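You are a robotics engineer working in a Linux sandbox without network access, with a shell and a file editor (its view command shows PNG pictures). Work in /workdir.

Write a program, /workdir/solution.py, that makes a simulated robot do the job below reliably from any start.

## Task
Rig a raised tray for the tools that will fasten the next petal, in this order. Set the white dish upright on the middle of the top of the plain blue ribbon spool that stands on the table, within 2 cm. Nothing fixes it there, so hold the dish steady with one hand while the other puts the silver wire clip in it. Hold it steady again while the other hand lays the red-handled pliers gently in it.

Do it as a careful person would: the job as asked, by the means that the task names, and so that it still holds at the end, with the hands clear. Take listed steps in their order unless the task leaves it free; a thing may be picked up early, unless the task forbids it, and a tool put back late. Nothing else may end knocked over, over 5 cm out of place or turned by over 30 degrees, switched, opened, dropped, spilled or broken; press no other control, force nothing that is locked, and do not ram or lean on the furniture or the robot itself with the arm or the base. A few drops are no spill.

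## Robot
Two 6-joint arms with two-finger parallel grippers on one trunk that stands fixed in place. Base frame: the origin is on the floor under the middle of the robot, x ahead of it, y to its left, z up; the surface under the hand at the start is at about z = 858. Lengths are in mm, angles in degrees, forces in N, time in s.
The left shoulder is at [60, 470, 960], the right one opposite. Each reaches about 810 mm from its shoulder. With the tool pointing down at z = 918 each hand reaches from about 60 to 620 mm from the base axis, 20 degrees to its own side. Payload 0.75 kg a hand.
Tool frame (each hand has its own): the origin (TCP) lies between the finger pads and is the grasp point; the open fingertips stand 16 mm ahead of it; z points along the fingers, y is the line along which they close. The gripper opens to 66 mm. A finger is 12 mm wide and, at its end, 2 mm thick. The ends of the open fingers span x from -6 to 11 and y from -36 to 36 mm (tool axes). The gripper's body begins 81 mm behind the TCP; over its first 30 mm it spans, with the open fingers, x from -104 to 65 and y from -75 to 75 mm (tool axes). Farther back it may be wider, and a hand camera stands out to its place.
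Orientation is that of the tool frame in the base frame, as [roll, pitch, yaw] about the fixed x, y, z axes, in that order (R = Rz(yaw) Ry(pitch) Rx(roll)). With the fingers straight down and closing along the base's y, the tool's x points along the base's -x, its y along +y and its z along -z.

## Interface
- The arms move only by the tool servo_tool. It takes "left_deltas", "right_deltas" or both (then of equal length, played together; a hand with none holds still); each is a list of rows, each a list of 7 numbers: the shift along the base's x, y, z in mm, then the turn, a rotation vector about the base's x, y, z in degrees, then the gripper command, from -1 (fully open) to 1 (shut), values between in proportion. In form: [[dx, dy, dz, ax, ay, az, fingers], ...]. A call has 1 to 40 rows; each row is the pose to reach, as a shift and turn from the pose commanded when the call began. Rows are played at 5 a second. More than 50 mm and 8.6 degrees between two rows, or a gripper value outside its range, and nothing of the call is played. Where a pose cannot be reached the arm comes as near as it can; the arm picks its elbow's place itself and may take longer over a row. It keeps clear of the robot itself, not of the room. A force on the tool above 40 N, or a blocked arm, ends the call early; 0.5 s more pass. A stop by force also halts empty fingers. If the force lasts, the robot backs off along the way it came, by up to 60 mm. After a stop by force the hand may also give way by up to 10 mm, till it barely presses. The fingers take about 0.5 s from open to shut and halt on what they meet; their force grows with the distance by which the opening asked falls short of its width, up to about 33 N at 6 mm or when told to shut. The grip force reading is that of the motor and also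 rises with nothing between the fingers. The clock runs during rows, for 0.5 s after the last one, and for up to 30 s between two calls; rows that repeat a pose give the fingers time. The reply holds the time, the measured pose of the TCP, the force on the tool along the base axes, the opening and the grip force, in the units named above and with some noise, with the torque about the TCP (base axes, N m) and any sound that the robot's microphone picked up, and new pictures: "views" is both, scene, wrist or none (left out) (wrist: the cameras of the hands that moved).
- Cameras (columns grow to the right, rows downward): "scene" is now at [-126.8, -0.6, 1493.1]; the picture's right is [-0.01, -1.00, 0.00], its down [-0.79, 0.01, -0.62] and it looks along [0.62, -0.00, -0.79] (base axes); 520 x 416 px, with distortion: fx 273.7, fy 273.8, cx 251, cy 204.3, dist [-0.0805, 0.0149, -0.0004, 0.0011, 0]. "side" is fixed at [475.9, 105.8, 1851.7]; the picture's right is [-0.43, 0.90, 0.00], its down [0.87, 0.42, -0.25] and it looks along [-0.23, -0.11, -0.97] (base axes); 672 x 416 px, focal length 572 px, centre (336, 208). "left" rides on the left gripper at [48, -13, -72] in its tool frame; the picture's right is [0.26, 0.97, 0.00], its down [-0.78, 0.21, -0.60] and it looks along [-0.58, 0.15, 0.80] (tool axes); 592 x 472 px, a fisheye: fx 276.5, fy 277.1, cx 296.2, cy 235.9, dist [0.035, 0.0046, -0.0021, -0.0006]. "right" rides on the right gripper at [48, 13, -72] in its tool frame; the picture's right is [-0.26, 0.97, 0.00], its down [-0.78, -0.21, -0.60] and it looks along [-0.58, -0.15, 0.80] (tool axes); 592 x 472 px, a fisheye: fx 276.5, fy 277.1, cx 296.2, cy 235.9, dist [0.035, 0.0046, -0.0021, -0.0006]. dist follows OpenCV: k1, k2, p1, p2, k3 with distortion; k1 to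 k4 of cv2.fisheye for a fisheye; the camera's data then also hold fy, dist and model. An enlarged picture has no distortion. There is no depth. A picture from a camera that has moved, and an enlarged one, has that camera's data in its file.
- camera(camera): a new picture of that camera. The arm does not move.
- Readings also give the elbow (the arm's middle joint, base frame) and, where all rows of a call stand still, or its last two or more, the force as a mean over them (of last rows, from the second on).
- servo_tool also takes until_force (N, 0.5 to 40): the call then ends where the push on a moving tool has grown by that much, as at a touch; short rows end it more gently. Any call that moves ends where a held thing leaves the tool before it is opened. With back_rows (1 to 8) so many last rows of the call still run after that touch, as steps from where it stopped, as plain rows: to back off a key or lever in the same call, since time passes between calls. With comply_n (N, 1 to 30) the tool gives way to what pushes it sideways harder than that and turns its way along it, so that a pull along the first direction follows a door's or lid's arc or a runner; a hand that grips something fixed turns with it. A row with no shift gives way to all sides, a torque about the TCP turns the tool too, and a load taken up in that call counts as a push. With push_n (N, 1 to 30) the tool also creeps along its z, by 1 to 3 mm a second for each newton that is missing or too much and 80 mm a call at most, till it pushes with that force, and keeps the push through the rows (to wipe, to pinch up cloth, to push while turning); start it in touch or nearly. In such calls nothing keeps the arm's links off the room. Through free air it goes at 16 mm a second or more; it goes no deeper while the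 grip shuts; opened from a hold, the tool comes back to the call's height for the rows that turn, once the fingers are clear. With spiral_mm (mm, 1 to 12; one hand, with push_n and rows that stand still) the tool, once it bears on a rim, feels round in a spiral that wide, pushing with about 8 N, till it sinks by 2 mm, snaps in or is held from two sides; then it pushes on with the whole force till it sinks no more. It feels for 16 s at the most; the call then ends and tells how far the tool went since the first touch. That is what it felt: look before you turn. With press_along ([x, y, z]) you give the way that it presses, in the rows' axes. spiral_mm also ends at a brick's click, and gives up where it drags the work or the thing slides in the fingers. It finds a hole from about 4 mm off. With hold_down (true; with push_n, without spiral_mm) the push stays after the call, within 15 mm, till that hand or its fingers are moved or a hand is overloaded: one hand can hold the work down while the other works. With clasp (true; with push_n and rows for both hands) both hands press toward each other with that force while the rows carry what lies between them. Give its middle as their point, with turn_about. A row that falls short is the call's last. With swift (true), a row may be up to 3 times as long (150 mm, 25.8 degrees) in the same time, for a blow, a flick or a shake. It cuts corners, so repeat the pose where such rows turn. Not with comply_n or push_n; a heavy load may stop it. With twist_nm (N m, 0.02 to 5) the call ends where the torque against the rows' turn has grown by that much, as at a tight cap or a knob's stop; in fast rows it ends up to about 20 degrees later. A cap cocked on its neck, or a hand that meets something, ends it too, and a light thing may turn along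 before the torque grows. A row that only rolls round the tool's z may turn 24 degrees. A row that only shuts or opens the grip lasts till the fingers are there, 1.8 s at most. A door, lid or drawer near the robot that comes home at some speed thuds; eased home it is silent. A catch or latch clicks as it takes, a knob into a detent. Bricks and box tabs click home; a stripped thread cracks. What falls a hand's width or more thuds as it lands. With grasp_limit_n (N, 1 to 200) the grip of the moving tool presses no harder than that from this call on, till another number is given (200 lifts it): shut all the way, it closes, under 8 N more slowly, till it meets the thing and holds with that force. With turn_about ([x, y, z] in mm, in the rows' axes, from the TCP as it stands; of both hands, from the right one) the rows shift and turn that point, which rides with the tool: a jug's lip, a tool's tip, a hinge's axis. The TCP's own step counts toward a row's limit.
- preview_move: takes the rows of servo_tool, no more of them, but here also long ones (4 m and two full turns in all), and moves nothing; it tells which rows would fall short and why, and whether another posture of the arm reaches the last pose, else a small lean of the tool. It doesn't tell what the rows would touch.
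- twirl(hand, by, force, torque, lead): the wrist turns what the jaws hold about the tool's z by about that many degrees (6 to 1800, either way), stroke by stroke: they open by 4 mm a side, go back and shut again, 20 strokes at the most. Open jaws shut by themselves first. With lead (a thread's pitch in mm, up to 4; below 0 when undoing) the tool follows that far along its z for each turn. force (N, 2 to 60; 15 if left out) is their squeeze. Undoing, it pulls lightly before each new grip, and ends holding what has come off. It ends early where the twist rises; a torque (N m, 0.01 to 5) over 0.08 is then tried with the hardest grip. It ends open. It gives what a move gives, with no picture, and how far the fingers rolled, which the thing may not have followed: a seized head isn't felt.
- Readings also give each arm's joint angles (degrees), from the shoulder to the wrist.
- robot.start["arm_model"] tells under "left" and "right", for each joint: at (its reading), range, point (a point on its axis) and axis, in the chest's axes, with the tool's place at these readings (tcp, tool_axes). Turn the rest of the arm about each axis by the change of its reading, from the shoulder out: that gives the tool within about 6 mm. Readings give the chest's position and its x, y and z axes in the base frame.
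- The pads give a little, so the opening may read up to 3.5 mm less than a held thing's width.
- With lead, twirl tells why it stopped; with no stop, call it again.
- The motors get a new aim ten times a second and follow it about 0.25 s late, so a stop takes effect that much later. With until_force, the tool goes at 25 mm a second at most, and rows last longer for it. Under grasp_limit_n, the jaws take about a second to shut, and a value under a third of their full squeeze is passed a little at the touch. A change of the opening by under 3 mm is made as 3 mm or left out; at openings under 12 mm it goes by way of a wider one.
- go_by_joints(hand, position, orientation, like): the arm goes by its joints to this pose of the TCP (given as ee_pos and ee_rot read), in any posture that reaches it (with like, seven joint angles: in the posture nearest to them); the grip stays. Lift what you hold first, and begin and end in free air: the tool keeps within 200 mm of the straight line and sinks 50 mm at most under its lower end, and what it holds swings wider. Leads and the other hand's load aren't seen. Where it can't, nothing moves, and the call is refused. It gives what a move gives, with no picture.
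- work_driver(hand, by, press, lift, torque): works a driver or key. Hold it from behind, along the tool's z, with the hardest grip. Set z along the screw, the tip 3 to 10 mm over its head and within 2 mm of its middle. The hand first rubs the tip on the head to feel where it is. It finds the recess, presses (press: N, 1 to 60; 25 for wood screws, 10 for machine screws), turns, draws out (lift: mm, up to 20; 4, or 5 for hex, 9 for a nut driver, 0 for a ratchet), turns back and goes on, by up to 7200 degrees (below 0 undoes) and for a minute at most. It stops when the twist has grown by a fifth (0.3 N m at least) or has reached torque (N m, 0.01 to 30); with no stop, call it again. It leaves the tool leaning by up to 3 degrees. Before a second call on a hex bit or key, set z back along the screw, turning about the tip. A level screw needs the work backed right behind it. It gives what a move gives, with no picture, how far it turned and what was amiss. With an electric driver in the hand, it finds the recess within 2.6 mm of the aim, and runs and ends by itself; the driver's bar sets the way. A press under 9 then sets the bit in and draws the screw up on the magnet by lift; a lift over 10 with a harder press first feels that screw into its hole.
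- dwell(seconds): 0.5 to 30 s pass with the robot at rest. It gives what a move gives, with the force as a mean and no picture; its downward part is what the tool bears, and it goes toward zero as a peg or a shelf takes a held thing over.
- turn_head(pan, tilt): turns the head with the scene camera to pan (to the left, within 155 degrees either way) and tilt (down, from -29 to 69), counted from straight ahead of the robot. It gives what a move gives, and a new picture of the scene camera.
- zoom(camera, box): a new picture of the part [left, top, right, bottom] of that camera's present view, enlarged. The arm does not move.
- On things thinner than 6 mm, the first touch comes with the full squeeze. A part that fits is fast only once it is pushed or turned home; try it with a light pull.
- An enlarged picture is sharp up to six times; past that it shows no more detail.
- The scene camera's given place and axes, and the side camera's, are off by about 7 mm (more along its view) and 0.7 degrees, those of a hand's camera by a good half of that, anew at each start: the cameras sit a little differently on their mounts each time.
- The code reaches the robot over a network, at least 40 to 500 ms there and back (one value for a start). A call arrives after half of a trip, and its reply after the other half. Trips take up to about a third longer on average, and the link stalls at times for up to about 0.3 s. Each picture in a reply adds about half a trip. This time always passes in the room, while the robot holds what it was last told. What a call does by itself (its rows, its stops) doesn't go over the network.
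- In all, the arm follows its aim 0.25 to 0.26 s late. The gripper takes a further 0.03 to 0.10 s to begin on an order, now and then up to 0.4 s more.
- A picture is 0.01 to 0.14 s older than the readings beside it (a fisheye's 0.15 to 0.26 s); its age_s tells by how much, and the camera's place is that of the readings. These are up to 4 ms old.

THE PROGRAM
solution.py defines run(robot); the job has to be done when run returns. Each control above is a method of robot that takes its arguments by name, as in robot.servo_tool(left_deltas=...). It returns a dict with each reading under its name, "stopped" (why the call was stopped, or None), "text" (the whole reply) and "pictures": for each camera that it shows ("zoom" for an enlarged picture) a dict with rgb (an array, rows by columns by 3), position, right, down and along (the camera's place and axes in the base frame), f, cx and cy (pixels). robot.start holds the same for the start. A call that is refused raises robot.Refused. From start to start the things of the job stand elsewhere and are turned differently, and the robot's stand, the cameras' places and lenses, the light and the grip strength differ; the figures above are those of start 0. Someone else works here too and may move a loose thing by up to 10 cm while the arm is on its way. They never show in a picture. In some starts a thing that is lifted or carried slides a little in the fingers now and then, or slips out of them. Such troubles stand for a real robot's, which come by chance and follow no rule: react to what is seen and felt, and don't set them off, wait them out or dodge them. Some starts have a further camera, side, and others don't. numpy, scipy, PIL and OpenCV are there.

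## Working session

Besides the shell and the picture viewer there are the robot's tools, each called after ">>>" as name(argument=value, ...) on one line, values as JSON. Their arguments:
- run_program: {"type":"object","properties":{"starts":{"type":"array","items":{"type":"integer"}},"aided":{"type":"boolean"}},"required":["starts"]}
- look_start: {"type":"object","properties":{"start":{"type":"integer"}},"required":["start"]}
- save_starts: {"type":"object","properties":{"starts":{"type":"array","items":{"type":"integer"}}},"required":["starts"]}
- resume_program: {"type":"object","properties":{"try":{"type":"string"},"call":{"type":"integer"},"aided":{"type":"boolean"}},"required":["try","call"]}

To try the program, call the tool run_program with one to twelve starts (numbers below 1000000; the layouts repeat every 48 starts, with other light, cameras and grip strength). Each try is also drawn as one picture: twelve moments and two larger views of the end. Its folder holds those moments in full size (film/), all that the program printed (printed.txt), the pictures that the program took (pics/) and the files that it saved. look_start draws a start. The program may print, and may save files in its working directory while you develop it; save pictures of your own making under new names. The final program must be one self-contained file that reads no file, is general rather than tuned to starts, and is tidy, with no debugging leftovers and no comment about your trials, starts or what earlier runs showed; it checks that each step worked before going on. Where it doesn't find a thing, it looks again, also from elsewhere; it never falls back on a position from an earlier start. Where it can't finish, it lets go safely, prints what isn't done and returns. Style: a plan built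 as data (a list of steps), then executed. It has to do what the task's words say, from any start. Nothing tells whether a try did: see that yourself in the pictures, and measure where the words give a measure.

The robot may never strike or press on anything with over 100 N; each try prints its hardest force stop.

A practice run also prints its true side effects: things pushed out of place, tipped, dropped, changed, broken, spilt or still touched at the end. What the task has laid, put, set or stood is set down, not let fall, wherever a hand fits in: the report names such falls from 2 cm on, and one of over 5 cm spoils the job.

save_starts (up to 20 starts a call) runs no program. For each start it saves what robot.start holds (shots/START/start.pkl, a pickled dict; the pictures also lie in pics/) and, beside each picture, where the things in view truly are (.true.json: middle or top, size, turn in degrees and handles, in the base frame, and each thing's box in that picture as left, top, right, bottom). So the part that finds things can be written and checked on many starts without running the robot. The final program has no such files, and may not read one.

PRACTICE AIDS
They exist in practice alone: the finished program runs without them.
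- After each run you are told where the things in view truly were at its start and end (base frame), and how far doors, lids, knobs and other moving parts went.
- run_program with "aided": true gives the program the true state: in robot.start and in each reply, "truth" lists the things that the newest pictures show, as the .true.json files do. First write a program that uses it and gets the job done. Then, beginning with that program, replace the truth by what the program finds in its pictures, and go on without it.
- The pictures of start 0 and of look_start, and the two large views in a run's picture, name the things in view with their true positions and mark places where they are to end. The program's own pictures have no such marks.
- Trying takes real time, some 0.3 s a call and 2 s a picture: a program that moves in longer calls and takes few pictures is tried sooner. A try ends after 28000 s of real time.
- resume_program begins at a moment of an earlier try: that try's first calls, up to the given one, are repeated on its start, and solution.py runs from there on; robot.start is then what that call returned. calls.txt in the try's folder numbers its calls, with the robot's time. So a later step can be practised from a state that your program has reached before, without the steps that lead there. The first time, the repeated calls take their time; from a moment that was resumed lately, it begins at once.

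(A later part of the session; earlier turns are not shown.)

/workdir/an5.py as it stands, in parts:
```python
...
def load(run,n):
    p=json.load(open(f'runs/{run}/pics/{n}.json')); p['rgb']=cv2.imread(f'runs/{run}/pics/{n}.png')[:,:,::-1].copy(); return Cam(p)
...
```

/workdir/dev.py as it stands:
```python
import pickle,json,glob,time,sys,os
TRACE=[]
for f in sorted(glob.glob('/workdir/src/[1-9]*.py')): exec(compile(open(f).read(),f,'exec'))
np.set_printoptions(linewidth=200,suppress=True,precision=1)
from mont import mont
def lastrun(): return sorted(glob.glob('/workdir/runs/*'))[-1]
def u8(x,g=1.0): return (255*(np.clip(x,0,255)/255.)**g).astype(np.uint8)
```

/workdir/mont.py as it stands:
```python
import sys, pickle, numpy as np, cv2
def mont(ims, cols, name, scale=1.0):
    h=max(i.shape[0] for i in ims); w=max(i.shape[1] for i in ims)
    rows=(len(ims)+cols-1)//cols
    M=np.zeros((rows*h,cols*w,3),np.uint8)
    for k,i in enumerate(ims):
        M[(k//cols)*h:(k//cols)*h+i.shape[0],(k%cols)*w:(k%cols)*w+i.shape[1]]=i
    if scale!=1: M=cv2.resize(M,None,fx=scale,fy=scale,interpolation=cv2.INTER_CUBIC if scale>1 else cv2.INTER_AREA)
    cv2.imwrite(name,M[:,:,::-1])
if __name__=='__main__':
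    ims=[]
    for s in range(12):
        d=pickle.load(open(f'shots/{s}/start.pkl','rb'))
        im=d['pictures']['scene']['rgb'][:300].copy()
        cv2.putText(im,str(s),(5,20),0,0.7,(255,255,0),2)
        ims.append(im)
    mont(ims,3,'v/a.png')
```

```bash
cd /workdir; for d in runs/010*; do sed 's/np.float64//g; s/array//g; s/[()]//g' $d/dev.txt | tr -d "'" | cut -c1-200; done; python3 - <<'E'
from dev import *
l=pickle.load(open('runs/010_start0/log.pkl','rb'))
mont([x[:400] for x in l[0:10:2]]+[x[:400] for x in l[1:10:2]],min(5,len(l)//2),'v/a.png',0.55)
E
```

```text
corr [-0.6  5.5 -3.8] [ 2.5 -0.4  0. ]
 look 70 [373.1, 347.2, 863. ], 110.1278503457873
 look 28 [372.2, 346.1, 862.2], 110.4058489229223
False 0 200 -21 touch True [ 0.6 -0.8 -1.2]
  closed 37.1 32.5 [370.0, 315.0, 864.0], 105.0, 0, 17.0
  lifted 37.1 [373.0, 314.0, 915.0], 105.0, 0, 17.0 fit [-0.7  3.2  0.5 -0.2 -3.8 -2.7] 17.14756729109049 0.9351165675239056
  down True [-1.8 -0.6 -0.4]
  after [365.0, 312.0, 864.0], 97.0, 0, -0.0
 look 70 [371.3, 346.1, 862.1], 109.45373834832087
 look 28 [370.2, 345.1, 861.3], 109.69245282092953
False 0 10 -21 touch True [ 0.8 -0.7 -0.4]
  closed 36.8 8.2 [368.0, 314.0, 864.0], 105.0, 0, 17.0
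  lifted 36.5 [370.0, 311.0, 915.0], 105.0, 1, 17.0 fit [-0.8  1.1  0.7 -0.5 -1.2 -2. ] 16.560599776270774 0.9232269868072096
  down True [-0.9  0.1 -0.1]
  after [364.0, 310.0, 864.0], 96.0, 0, -0.0
 look 70 [371.3, 339.8, 859.1], 106.43606755460979
 look 28 [369.5, 338.4, 858.9], 107.15909687747232
True -35 200 -21 touch True [-2.7  0.8 -1. ]
  closed 39.3 32.6 [364.0, 309.0, 864.0], 106.0, 0, 17.0
  lifted 39.1 [365.0, 308.0, 912.0], 106.0, 0, 17.0 fit [-1.4 -2.  -2.   0.2 -0.1  0.4] 14.457450359258647 0.9024429471967409
  down True [-2.4  2.   0.6]
  after [360.0, 308.0, 864.0], 95.0, 0, -0.0
 look 70 [367. , 338.9, 864.9], 107.01833148279489
 look 28 [364.3, 336.5, 864.3], 108.95279041159304
False -42 200 -21 touch True [-3.5  0.7 -5.2]
  closed 40.3 32.2 [359.0, 307.0, 864.0], 106.0, 0, 17.0
  lifted 40.1 [360.0, 307.0, 912.0], 106.0, 0, 17.0 fit [ 0.2 -1.3  3.9 -0.5  3.2 -0.3] 20.903141892822696 0.8225526912779896
  down True [-0.9  1.9  0.7]
  after [357.0, 307.0, 864.0], 95.0, 0, -0.0
 look 70 [366.6, 345.5, 862.3], 107.12510966910604
 look 28 [364.3, 344.1, 859.8], 108.35857313863164
False 35 200 -21 touch True [-1.  -0.5  0.4]
  closed 36.0 32.7 [356.0, 305.0, 865.0], 101.0, 0, 17.0
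  lifted 36.0 [361.0, 306.0, 913.0], 101.0, 1, 17.0 fit [ 0.1 -0.7 -0.9  1.3  7.2 -2.9] 15.864782913505929 0.9393848045081812
  down True [-1.3 -0.5  1. ]
  after [355.0, 303.0, 864.0], 93.0, 0, -0.0
 look 70 [363.8, 336.7, 861.5], 104.45893784036504
 look 28 [362.5, 335.2, 862.9], 104.88773341981681
False 0 200 -30 touch True [ 0.5  0.2 -2.3]
  closed 38.6 32.4 [358.0, 299.0, 864.0], 99.0, 0, 17.0
  lifted 38.6 [362.0, 298.0, 914.0], 99.0, 0, 17.0 fit [ 0.  -2.9 -0.4 -1.3 -3.9 -2. ] 17.314284386535107 0.9385660099080062
  down True [-2.7 -0.3  0.2]
  after [353.0, 296.0, 864.0], 91.0, 0, -0.0
corr [ 2.9 -1.8  0.5] [ 0.7 -0.7  0. ]
 look 70 [390.5, 326.6, 865.9], 109.19740369172897
 look 28 [390.1, 325.8, 866.4], 109.19134630265556
False 0 200 -21 touch True [ 0.8  1.1 -2. ]
  closed 39.3 21.9 [382.0, 303.0, 864.0], 106.0, 0, 17.0
  lifted 39.3 [386.0, 300.0, 915.0], 106.0, 1, 17.0 fit [ 0.1  0.1  2.4 -0.4 -0.3 -0.6] 15.804509036827172 0.9312806002652556
  down True [-0.7  1.1 -0.1]
  after [379.0, 300.0, 864.0], 98.0, 0, -0.0
 look 70 [390.8, 325.6, 866.6], 109.57437002896836
 look 28 [390. , 325.3, 866.6], 109.80051606207826
False 0 10 -21 touch True [ 1.  -0.3 -2.3]
  closed 40.3 8.6 [383.0, 301.0, 864.0], 109.0, 0, 17.0
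  lifted 40.1 [385.0, 300.0, 914.0], 108.0, 0, 17.0 fit [-0.9  0.2  2.6 -0.3 -1.5  0.4] 15.964699636515881 0.938645252397454
  down True [-0.5  0.4  0. ]
  after [379.0, 298.0, 864.0], 101.0, 0, -0.0
 look 70 [384.9, 324.7, 871.4], 111.49414858707684
 look 28 [383.9, 324. , 872.1], 111.92899427962935
True -35 200 -21 touch True [ 1.9 -1.3 11.6]
  closed 0.0 17.4 [379.0, 298.0, 864.0], 101.0, 0, -0.0
  lifted 0.0 [379.0, 298.0, 864.0], 101.0, 0, -0.0 fit [ -2.3  -4.1 -14.4  13.3   2.9   2.5] 5.698055911181649 0.23707395891306005
  down True [-2.1  0.6 -2.2]
  after [379.0, 298.0, 864.0], 101.0, 0, -0.0
skip False -42
 look 70 [390.1, 323.5, 871.2], 111.59943199319997
 look 28 [389.6, 322.5, 870.8], 111.57983652769371
False 35 200 -21 touch True [-0.2 -0.7 -6.2]
  closed 36.3 21.5 [383.0, 294.0, 865.0], 106.0, 1, 17.0
  lifted 36.3 [386.0, 295.0, 915.0], 106.0, 1, 17.0 fit [ 1.5 -3.3  0.1 -3.7  3.5 -1.9] 15.395808558522614 0.9348859827869924
  down True [-0.7  0.1  1.1]
  after [381.0, 292.0, 864.0], 99.0, 0, -0.0
 look 70 [392.9, 316.9, 867.7], 110.205529856407
 look 28 [392.1, 316.2, 867.5], 110.4771490111471
False 0 200 -30 touch True [ 0.8 -0.3  7.9]
  closed 0.0 16.6 [361.0, 293.0, 864.0], 86.0, 0, -0.0
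  lifted 0.0 [361.0, 293.0, 864.0], 86.0, 0, -0.0 fit [  0.3   0.6 -20.8   0.   -7.   -3.6] -15.396433249595134 0.5397949269653499
  down True [-0.5  0.9  0.8]
  after [391.0, 308.0, 864.0], 80.0, 0, -0.0
```

View /workdir/v/a.png

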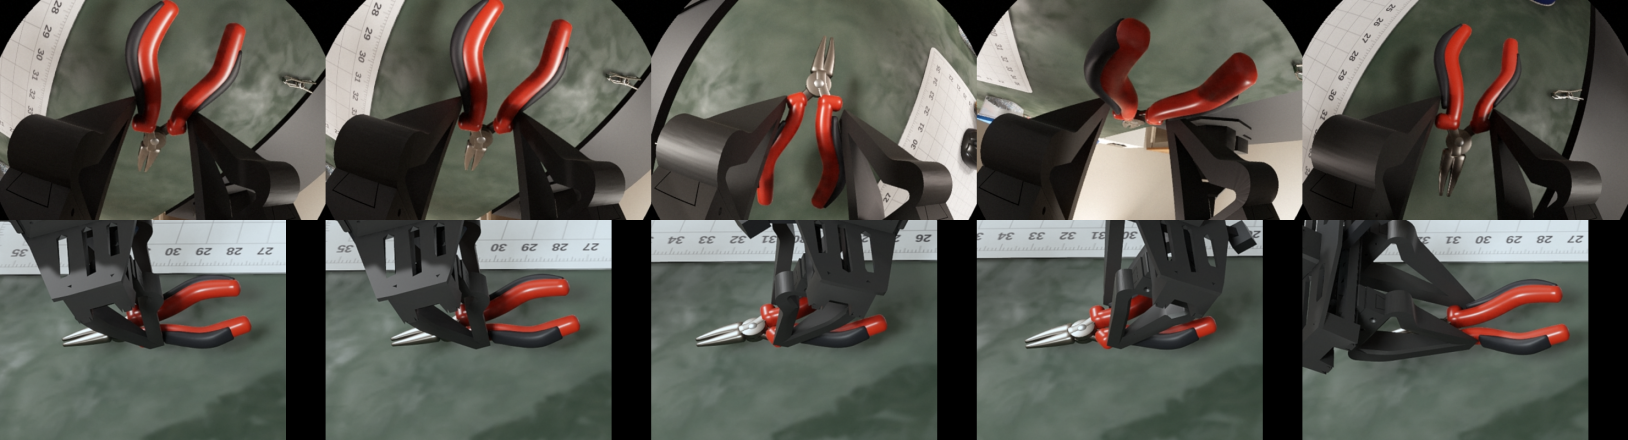

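```bash
cd /workdir && ls -la . src runs && cat src/10_geometry.py src/20_view.py src/30_round.py
```

```text
.:
total 204
drwxr-xr-x  8 agent agent  4096 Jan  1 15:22 .
drwxr-xr-x 22 root  root   4096 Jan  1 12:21 ..
-rw-r--r--  1 agent agent  2107 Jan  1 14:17 an1.py
-rw-r--r--  1 agent agent  1376 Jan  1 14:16 an2.py
-rw-r--r--  1 agent agent  1311 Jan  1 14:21 an3.py
-rw-r--r--  1 agent agent  1391 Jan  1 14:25 an4.py
-rw-r--r--  1 agent agent  1956 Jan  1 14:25 an5.py
-rw-r--r--  1 agent agent  1308 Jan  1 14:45 an6.py
-rw-r--r--  1 agent agent  2368 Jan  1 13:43 base.py
-rw-r--r--  1 agent agent 17463 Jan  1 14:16 cal0.pkl
-rw-r--r--  1 agent agent 14602 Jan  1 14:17 cal2.pkl
-rw-r--r--  1 agent agent 17056 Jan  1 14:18 cal5.pkl
-rw-r--r--  1 agent agent   358 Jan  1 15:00 dev.py
-rw-r--r--  1 agent agent  2273 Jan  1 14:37 exp1.py
-rw-r--r--  1 agent agent  1312 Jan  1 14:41 exp2.py
-rw-r--r--  1 agent agent  2649 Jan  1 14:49 exp3.py
-rw-r--r--  1 agent agent  2344 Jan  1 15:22 exp4.py
-rw-r--r--  1 agent agent   759 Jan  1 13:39 mont.py
drwxr-xr-x  2 agent agent  4096 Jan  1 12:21 pics
drwxr-xr-x 13 agent agent  4096 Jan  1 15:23 runs
drwxr-xr-x 62 agent agent  4096 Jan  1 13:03 shots
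-rw-r--r--  1 agent agent 40736 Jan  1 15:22 solution.py
drwxr-xr-x  2 agent agent  4096 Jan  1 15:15 src
drwxr-xr-x  3 agent agent  4096 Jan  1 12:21 start0
-rw-r--r--  1 agent agent   784 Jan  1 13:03 summ.py
-rw-r--r--  1 agent agent  1328 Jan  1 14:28 t1.py
-rw-r--r--  1 agent agent   470 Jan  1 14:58 t2.py
-rw-r--r--  1 agent agent  1146 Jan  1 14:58 t3.py
-rw-r--r--  1 agent agent  1719 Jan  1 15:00 t4.py
-rw-r--r--  1 agent agent  1443 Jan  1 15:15 t5.py
drwxr-xr-x  2 agent agent  4096 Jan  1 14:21 v

runs:
total 52
drwxr-xr-x 13 agent agent 4096 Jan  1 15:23 .
drwxr-xr-x  8 agent agent 4096 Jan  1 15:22 ..
drwxr-xr-x  4 agent agent 4096 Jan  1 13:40 004_start0
drwxr-xr-x  4 agent agent 4096 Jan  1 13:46 005_start0
drwxr-xr-x  4 agent agent 4096 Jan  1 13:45 005_start2
drwxr-xr-x  4 agent agent 4096 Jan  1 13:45 005_start5
drwxr-xr-x  4 agent agent 4096 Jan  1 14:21 006_start0
drwxr-xr-x  4 agent agent 4096 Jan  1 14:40 007_start0
drwxr-xr-x  4 agent agent 4096 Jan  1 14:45 008_start0
drwxr-xr-x  4 agent agent 4096 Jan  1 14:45 008_start14
drwxr-xr-x  4 agent agent 4096 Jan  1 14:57 009_start0
drwxr-xr-x  4 agent agent 4096 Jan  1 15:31 010_start0
drwxr-xr-x  4 agent agent 4096 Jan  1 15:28 010_start22

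src:
total 60
drwxr-xr-x 2 agent agent  4096 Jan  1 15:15 .
drwxr-xr-x 8 agent agent  4096 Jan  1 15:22 ..
-rw-r--r-- 1 agent agent  3134 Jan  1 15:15 10_geometry.py
-rw-r--r-- 1 agent agent  4712 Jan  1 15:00 20_view.py
-rw-r--r-- 1 agent agent  6387 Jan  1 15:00 30_round.py
-rw-r--r-- 1 agent agent  5958 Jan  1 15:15 40_tools.py
-rw-r--r-- 1 agent agent 11638 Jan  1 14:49 50_arm.py
-rw-r--r-- 1 agent agent  5981 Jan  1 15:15 60_plan.py
-rw-r--r-- 1 agent agent   582 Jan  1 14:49 dev_common.py
from collections import namedtuple
from itertools import product

import cv2
import numpy as np
from scipy.ndimage import map_coordinates
from scipy.optimize import least_squares, minimize
from scipy.spatial.distance import cdist
from scipy.spatial.transform import Rotation

# ----------------------------------------------------------------------------
# Sizes (mm) and geometry
# ----------------------------------------------------------------------------
TABLE = 858.0
WORK_AREA = ((195.0, 640.0), (-470.0, 470.0))
SPOOL_RADIUS, SPOOL_HEIGHT, SPOOL_FLANGE, SPOOL_BORE = 50.0, 68.0, 2.0, 12.8
DISH_RADIUS, DISH_HEIGHT, DISH_FLOOR = 55.0, 33.0, 4.0
FINGERTIP, FULL_OPENING = 16.0, 66.0

UP = np.array([0.0, 0.0, 1.0])
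TOOL_DOWN = np.diag([-1.0, 1.0, -1.0])


class Trouble(Exception):
    """A step did not work out."""


def turn(vector):
    """Rotation matrix of a rotation vector in degrees."""
    return Rotation.from_rotvec(np.radians(vector)).as_matrix()


def turn_vector(matrix):
    return np.degrees(Rotation.from_matrix(matrix).as_rotvec())


def turn_between(a, b):
    """Shortest rotation vector that takes the unit vector a to b."""
    axis = np.cross(a, b)
    size = np.linalg.norm(axis)
    return axis / max(size, 1e-9) * np.degrees(np.arctan2(size, np.dot(a, b)))


def heading(degrees):
    """Level unit vector(s) at the given azimuth(s)."""
    a = np.radians(degrees)
    return np.stack([np.cos(a), np.sin(a), np.zeros_like(a)], -1)


def azimuth(vector):
    return np.degrees(np.arctan2(vector[1], vector[0]))


def wrap(degrees):
    return (degrees + 180.0) % 360.0 - 180.0


def unit(vectors):
    return vectors / np.maximum(np.linalg.norm(vectors, axis=-1, keepdims=True), 1e-9)


def level_distance(a, b):
    return float(np.hypot(a[0] - b[0], a[1] - b[1]))


class Pose(namedtuple("Pose", "p R")):
    """Position and axes (columns of R) of a frame."""

    def __matmul__(self, other):
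        return Pose(self.p + self.R @ other.p, self.R @ other.R)

    def inverse(self):
        return Pose(-self.R.T @ self.p, self.R.T)

    def apply(self, points):
        return np.asarray(points, float) @ self.R.T + self.p

    def shifted(self, shift):
        return Pose(self.p + shift, self.R)

    def backed(self, distance):
        """The frame drawn back along its own z."""
        return self.shifted(-distance * self.R[:, 2])

    def nudged(self, change):
        """The frame after a shift and a turn about its origin, given as six numbers."""
        return Pose(self.p + change[:3], turn(change[3:]) @ self.R)

    def way_to(self, other):
        """The six numbers that nudge this frame onto another."""
        return np.r_[other.p - self.p, turn_vector(other.R @ self.R.T)]

    @property
    def tilt(self):
        return float(np.degrees(np.arccos(np.clip(self.R[2, 2], -1.0, 1.0))))


def upright(position, yaw=0.0):
    return Pose(np.asarray(position, float), turn(UP * yaw))


def tool_axes(yaw, lean=0.0, toward=0.0):
    """Fingers down at this yaw, then the wrist leant toward an azimuth."""
    return turn(heading(toward + 90.0) * lean) @ turn(UP * yaw) @ TOOL_DOWN


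# ----------------------------------------------------------------------------
# Pictures
# ----------------------------------------------------------------------------
class View:
    """A picture with its camera; `correction` maps the camera's given frame to the room."""

    def __init__(self, picture, correction=None):
        self.rgb = np.asarray(picture["rgb"], np.float32)
        self.free = np.full(self.rgb.shape[:2], 255, np.uint8)
        u, _, vt = np.linalg.svd(np.array([picture[k] for k in ("right", "down", "along")], float).T)
        self.pose = Pose(np.array(picture["position"], float), u @ vt)
        if correction is not None:
            self.pose = correction @ self.pose
        self.focal = np.array([picture["f"], picture.get("fy", picture["f"])], float)
        self.centre = np.array([picture["cx"], picture["cy"]], float)
        self.model = picture.get("model")
        self.dist = picture.get("dist")

    def project(self, points):
        x, y, z = np.moveaxis((np.asarray(points, float) - self.pose.p) @ self.pose.R, -1, 0)
        k = self.dist
        if self.model == "fisheye":
            r = np.hypot(x, y) + 1e-9
            t = np.minimum(np.arctan2(r, z), 1.6)
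            gain = t * np.polyval([k[3], k[2], k[1], k[0], 1.0], t * t) / r
            a, b = x * gain, y * gain
        else:
            z = np.maximum(z, 1.0)
            a, b = x / z, y / z
            if self.model == "radial":
                r2 = np.minimum(a * a + b * b, 4.0)
                gain = np.polyval([k[4], k[1], k[0], 1.0], r2)
                a, b = (a * gain + 2 * k[2] * a * b + k[3] * (r2 + 2 * a * a),
                        b * gain + 2 * k[3] * a * b + k[2] * (r2 + 2 * b * b))
        return np.stack([a, b], -1) * self.focal + self.centre

    def pixel_size(self, point):
        return float(np.linalg.norm(point - self.pose.p) / self.focal[0])

    def hide(self, balls):
        """Mark what lies behind these balls (x, y, z, radius) as not seen."""
        for *middle, radius in balls:
            ray = np.array(middle) - self.pose.p
            if ray @ self.pose.R[:, 2] > radius:
                across = turn(turn_between(UP, unit(ray)))
                ring = middle + radius * heading(np.arange(0, 360, 30)) @ across.T
                cv2.fillConvexPoly(self.free, np.clip(self.project(ring), -5e3, 5e3).astype(np.int32), 0)

    def read(self, pixels, image=None):
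        """Colours at a grid of pixels, and which of them are seen."""
        pixels = np.ascontiguousarray(pixels, np.float32)
        values = cv2.remap(self.rgb if image is None else image, pixels, None, cv2.INTER_LINEAR,
                           borderMode=cv2.BORDER_REPLICATE)
        return values, cv2.remap(self.free, pixels, None, cv2.INTER_LINEAR) > 250


class Map:
    """What some views show of a plane (the x-y plane of `frame`), on a grid of `cell` mm."""

    def __init__(self, views, frame, half, cell):
        xs, ys = (np.arange(-h, h + cell, cell) for h in np.broadcast_to(half, 2))
        self.frame, self.cell = frame, cell
        self.points = frame.apply(np.stack(np.meshgrid(xs, ys, [0.0], indexing="ij"), -1)[:, :, 0])
        total = np.zeros(self.points.shape, np.float32)
        weight = np.zeros(total.shape[:2], np.float32)
        for view in views:
            blur = 0.4 * cell / view.pixel_size(frame.p)
            image = cv2.GaussianBlur(view.rgb, (0, 0), blur) if blur > 0.5 else view.rgb
            colours, seen = view.read(view.project(self.points), image)
            share = np.minimum(cv2.distanceTransform(seen.astype(np.uint8), cv2.DIST_L1, 3), 30.0)
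            total += colours * share[..., None]
            weight += share
        self.rgb = total / np.maximum(weight, 1e-6)[..., None]
        self.seen = cv2.erode((weight > 0).astype(np.uint8), np.ones((5, 5), np.uint8)) > 0

    def peaks(self, score, count, spacing):
        """Grid indices of the highest well-separated scores."""
        score = score.copy()
        reach = int(spacing / self.cell)
        for _ in range(count):
            i, j = np.unravel_index(np.argmax(score), score.shape)
            yield i, j
            score[max(i - reach, 0):i + reach + 1, max(j - reach, 0):j + reach + 1] = -np.inf


def most_central(views, point):
    return min(views, key=lambda view: np.linalg.norm(view.project(point) - np.array(view.free.shape[::-1]) / 2))


def brightness(rgb):
    return np.log(rgb.mean(-1) + 12.0)


def blueness(rgb):
    return np.clip(4.0 * (rgb[..., 2] - rgb[..., :2].max(-1)) / (rgb[..., 2] + 15.0) - 0.6, 0.0, 1.0)


def redness(rgb):
    return np.clip(4.0 * (rgb[..., 0] - rgb[..., 1:].max(-1)) / (rgb[..., 0] + 20.0) - 0.7, 0.0, 1.0)


# ----------------------------------------------------------------------------
# Finding the spool and the dish: both have their origin in the middle of the foot
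# ----------------------------------------------------------------------------
def circle_centres(plane, radius, count):
    """The likeliest middles of circles of about this radius in a map."""
    grey = cv2.GaussianBlur(brightness(plane.rgb), (0, 0), 1.0)
    gx, gy = np.gradient(grey)
    gain = plane.seen / (gx * gx + gy * gy + 0.012 ** 2)
    steps = np.arange(-int(1.2 * radius / plane.cell), int(1.2 * radius / plane.cell) + 1) * plane.cell
    x, y = np.meshgrid(steps, steps, indexing="ij")
    r = np.hypot(x, y) + 1e-6
    scores = []
    for scale in (0.94, 0.97, 1.0, 1.03, 1.06):
        ring = np.exp(-0.5 * ((r - radius * scale) / plane.cell) ** 2)
        ring /= ring.sum() * r * r
        scores.append(sum(cv2.filter2D(a * gain, -1, b * ring, borderType=cv2.BORDER_CONSTANT)
                          for a, b in ((gx * gx - gy * gy, x * x - y * y), (2 * gx * gy, 2 * x * y))))
    score = np.max(scores, 0)
    return [plane.points[ij] for ij in plane.peaks(score, count, 14.0) if score[ij] > 0.2]


def ring_outline(radius, height, normals):
    """Points of a level circle, their outward directions, and their tangents."""
    return np.stack([normals * radius + UP * height, normals, np.cross(UP, normals)], 1)


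def spool_outline(eye, covered=False):
    """Edges of the spool as seen from `eye` (in its own frame)."""
    normals = heading(np.arange(0.0, 360.0, 4.0))
    facing = (normals @ eye - SPOOL_RADIUS) / np.linalg.norm(eye)
    near = normals[facing > 0.1]
    edges = [ring_outline(SPOOL_RADIUS, 0.0, near),
             ring_outline(SPOOL_RADIUS, SPOOL_HEIGHT - SPOOL_FLANGE, near)]
    if not covered:
        edges += [ring_outline(SPOOL_RADIUS, SPOOL_HEIGHT, normals[facing < 0.0]),
                  ring_outline(SPOOL_BORE, SPOOL_HEIGHT, normals[::3]) * [[1], [-1], [1]]]
    return np.concatenate(edges)


def dish_outline(eye):
    return ring_outline(DISH_RADIUS, DISH_HEIGHT, heading(np.arange(0.0, 360.0, 3.0)))


def fit_outline(view, pose, outline, slack):
    """Move `pose` till its outline lies on edges of the picture.

    `slack` is how far it may be off in its six degrees of freedom. Returns the
    pose and the share of the outline that was found on an edge.
    """
    slack = np.asarray(slack, float)
    grey = cv2.GaussianBlur(view.rgb.mean(-1), (0, 0), 0.7)
    pixel = view.pixel_size(pose.p)
    change = np.zeros(6)
    for search in (7.0, 4.0, 2.5, 1.3, 1.3):
        now = pose.nudged(change)
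        edges = outline(now.inverse().apply(view.pose.p))
        if len(edges) < 12:
            return pose, 0.0
        points = edges[:, 0]
        at, out, along = (view.project(now.apply(points + d)) for d in (0.0, edges[:, 1], edges[:, 2]))
        normals = unit((along - at)[:, ::-1] * [1, -1])
        normals *= np.sign(np.sum(normals * (out - at), 1))[:, None]
        reach = max(search / pixel, 2.0)
        steps = np.arange(-reach - 1.0, reach + 1.25, 0.25)
        profile, seen = view.read(at[:, None] + steps[:, None] * normals[:, None], grey)
        drop = (profile[:, :-8] - profile[:, 8:]) / (profile.max(1, keepdims=True) + 12.0)
        strength = np.maximum(drop, -0.5 * drop)
        best = np.argmax(strength * np.exp(-0.5 * (steps[4:-4] / reach) ** 2), 1)
        weight = np.clip(strength[np.arange(len(best)), best] / 0.04 - 0.3, 0.0, 1.0) * seen.all(1)
        found = at + steps[4:-4][best][:, None] * normals
        spread = max(0.15 * reach, 0.4)

        def misses(x):
            return np.sum((view.project(pose.nudged(x * slack).apply(points)) - found) * normals, 1)

        def residuals(x):
            miss = misses(x) / spread
            return np.r_[weight * np.sign(miss) * np.sqrt(np.log1p(miss * miss)), 0.5 * x]

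        x = least_squares(residuals, change / np.maximum(slack, 1e-9), max_nfev=15).x
        change = x * slack
    hit = (np.abs(misses(x)) < max(0.5 / pixel, 0.7)) & (weight > 0.3)
    return pose.nudged(change), float(hit.mean())


def colours_on(view, pose, points):
    colours, seen = view.read(view.project(pose.apply(points))[None])
    return colours[seen]


def shows_ribbon(view, pose):
    facing = azimuth(pose.inverse().apply(view.pose.p)) + np.arange(-45.0, 46.0, 9.0)
    wall = np.concatenate([heading(facing) * (SPOOL_RADIUS - 2.0) + UP * z for z in (12.0, 25.0, 38.0)])
    colours = colours_on(view, pose, wall)
    return len(colours) > 6 and blueness(colours).mean() > 0.4


def shows_china(view, pose):
    """Whether the inside of a dish here would look white, and without the spool's ribbon around it."""
    normals = heading(np.arange(0.0, 360.0, 10.0))
    colours = colours_on(view, pose, np.concatenate([normals * r + UP * DISH_HEIGHT for r in (30.0, 45.0)]))
    if len(colours) < 20:
        return False
    middle = np.median(colours, 0)
    return middle.mean() > 70.0 and np.ptp(middle) < 0.25 * middle.max()


def find_round(views, frame, half, radius, height, outline, slack, looks_right):
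    """The best-fitting round thing whose foot stands on the plane of `frame`, or None."""
    lift = frame.R[:, 2] * height
    best, best_share = None, 0.42
    for middle in circle_centres(Map(views, frame.shifted(lift), half, 1.5), radius, 4):
        guess = Pose(middle - lift, frame.R)
        view = most_central(views, middle)
        if looks_right(view, guess):
            pose, share = fit_outline(view, guess, outline, slack)
            if share > best_share:
                best, best_share = pose, share
    return best


def find_spool(views, frame, half, slack):
    return find_round(views, frame, half, SPOOL_RADIUS, SPOOL_HEIGHT, spool_outline, slack, shows_ribbon)


def find_dish(views, frame, half, slack, apart_from=None):
    """`apart_from` is the bare spool, whose top must not be taken for the dish."""
    def looks_right(view, pose):
        if apart_from is not None:
            rim, top = pose.apply(UP * DISH_HEIGHT), apart_from.apply(UP * SPOOL_HEIGHT)
            if np.linalg.norm(view.project(rim) - view.project(top)) * view.pixel_size(top) < 25.0:
                return False
        return shows_china(view, pose)

    return find_round(views, frame, half, DISH_RADIUS, DISH_HEIGHT, dish_outline, slack, looks_right)
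```

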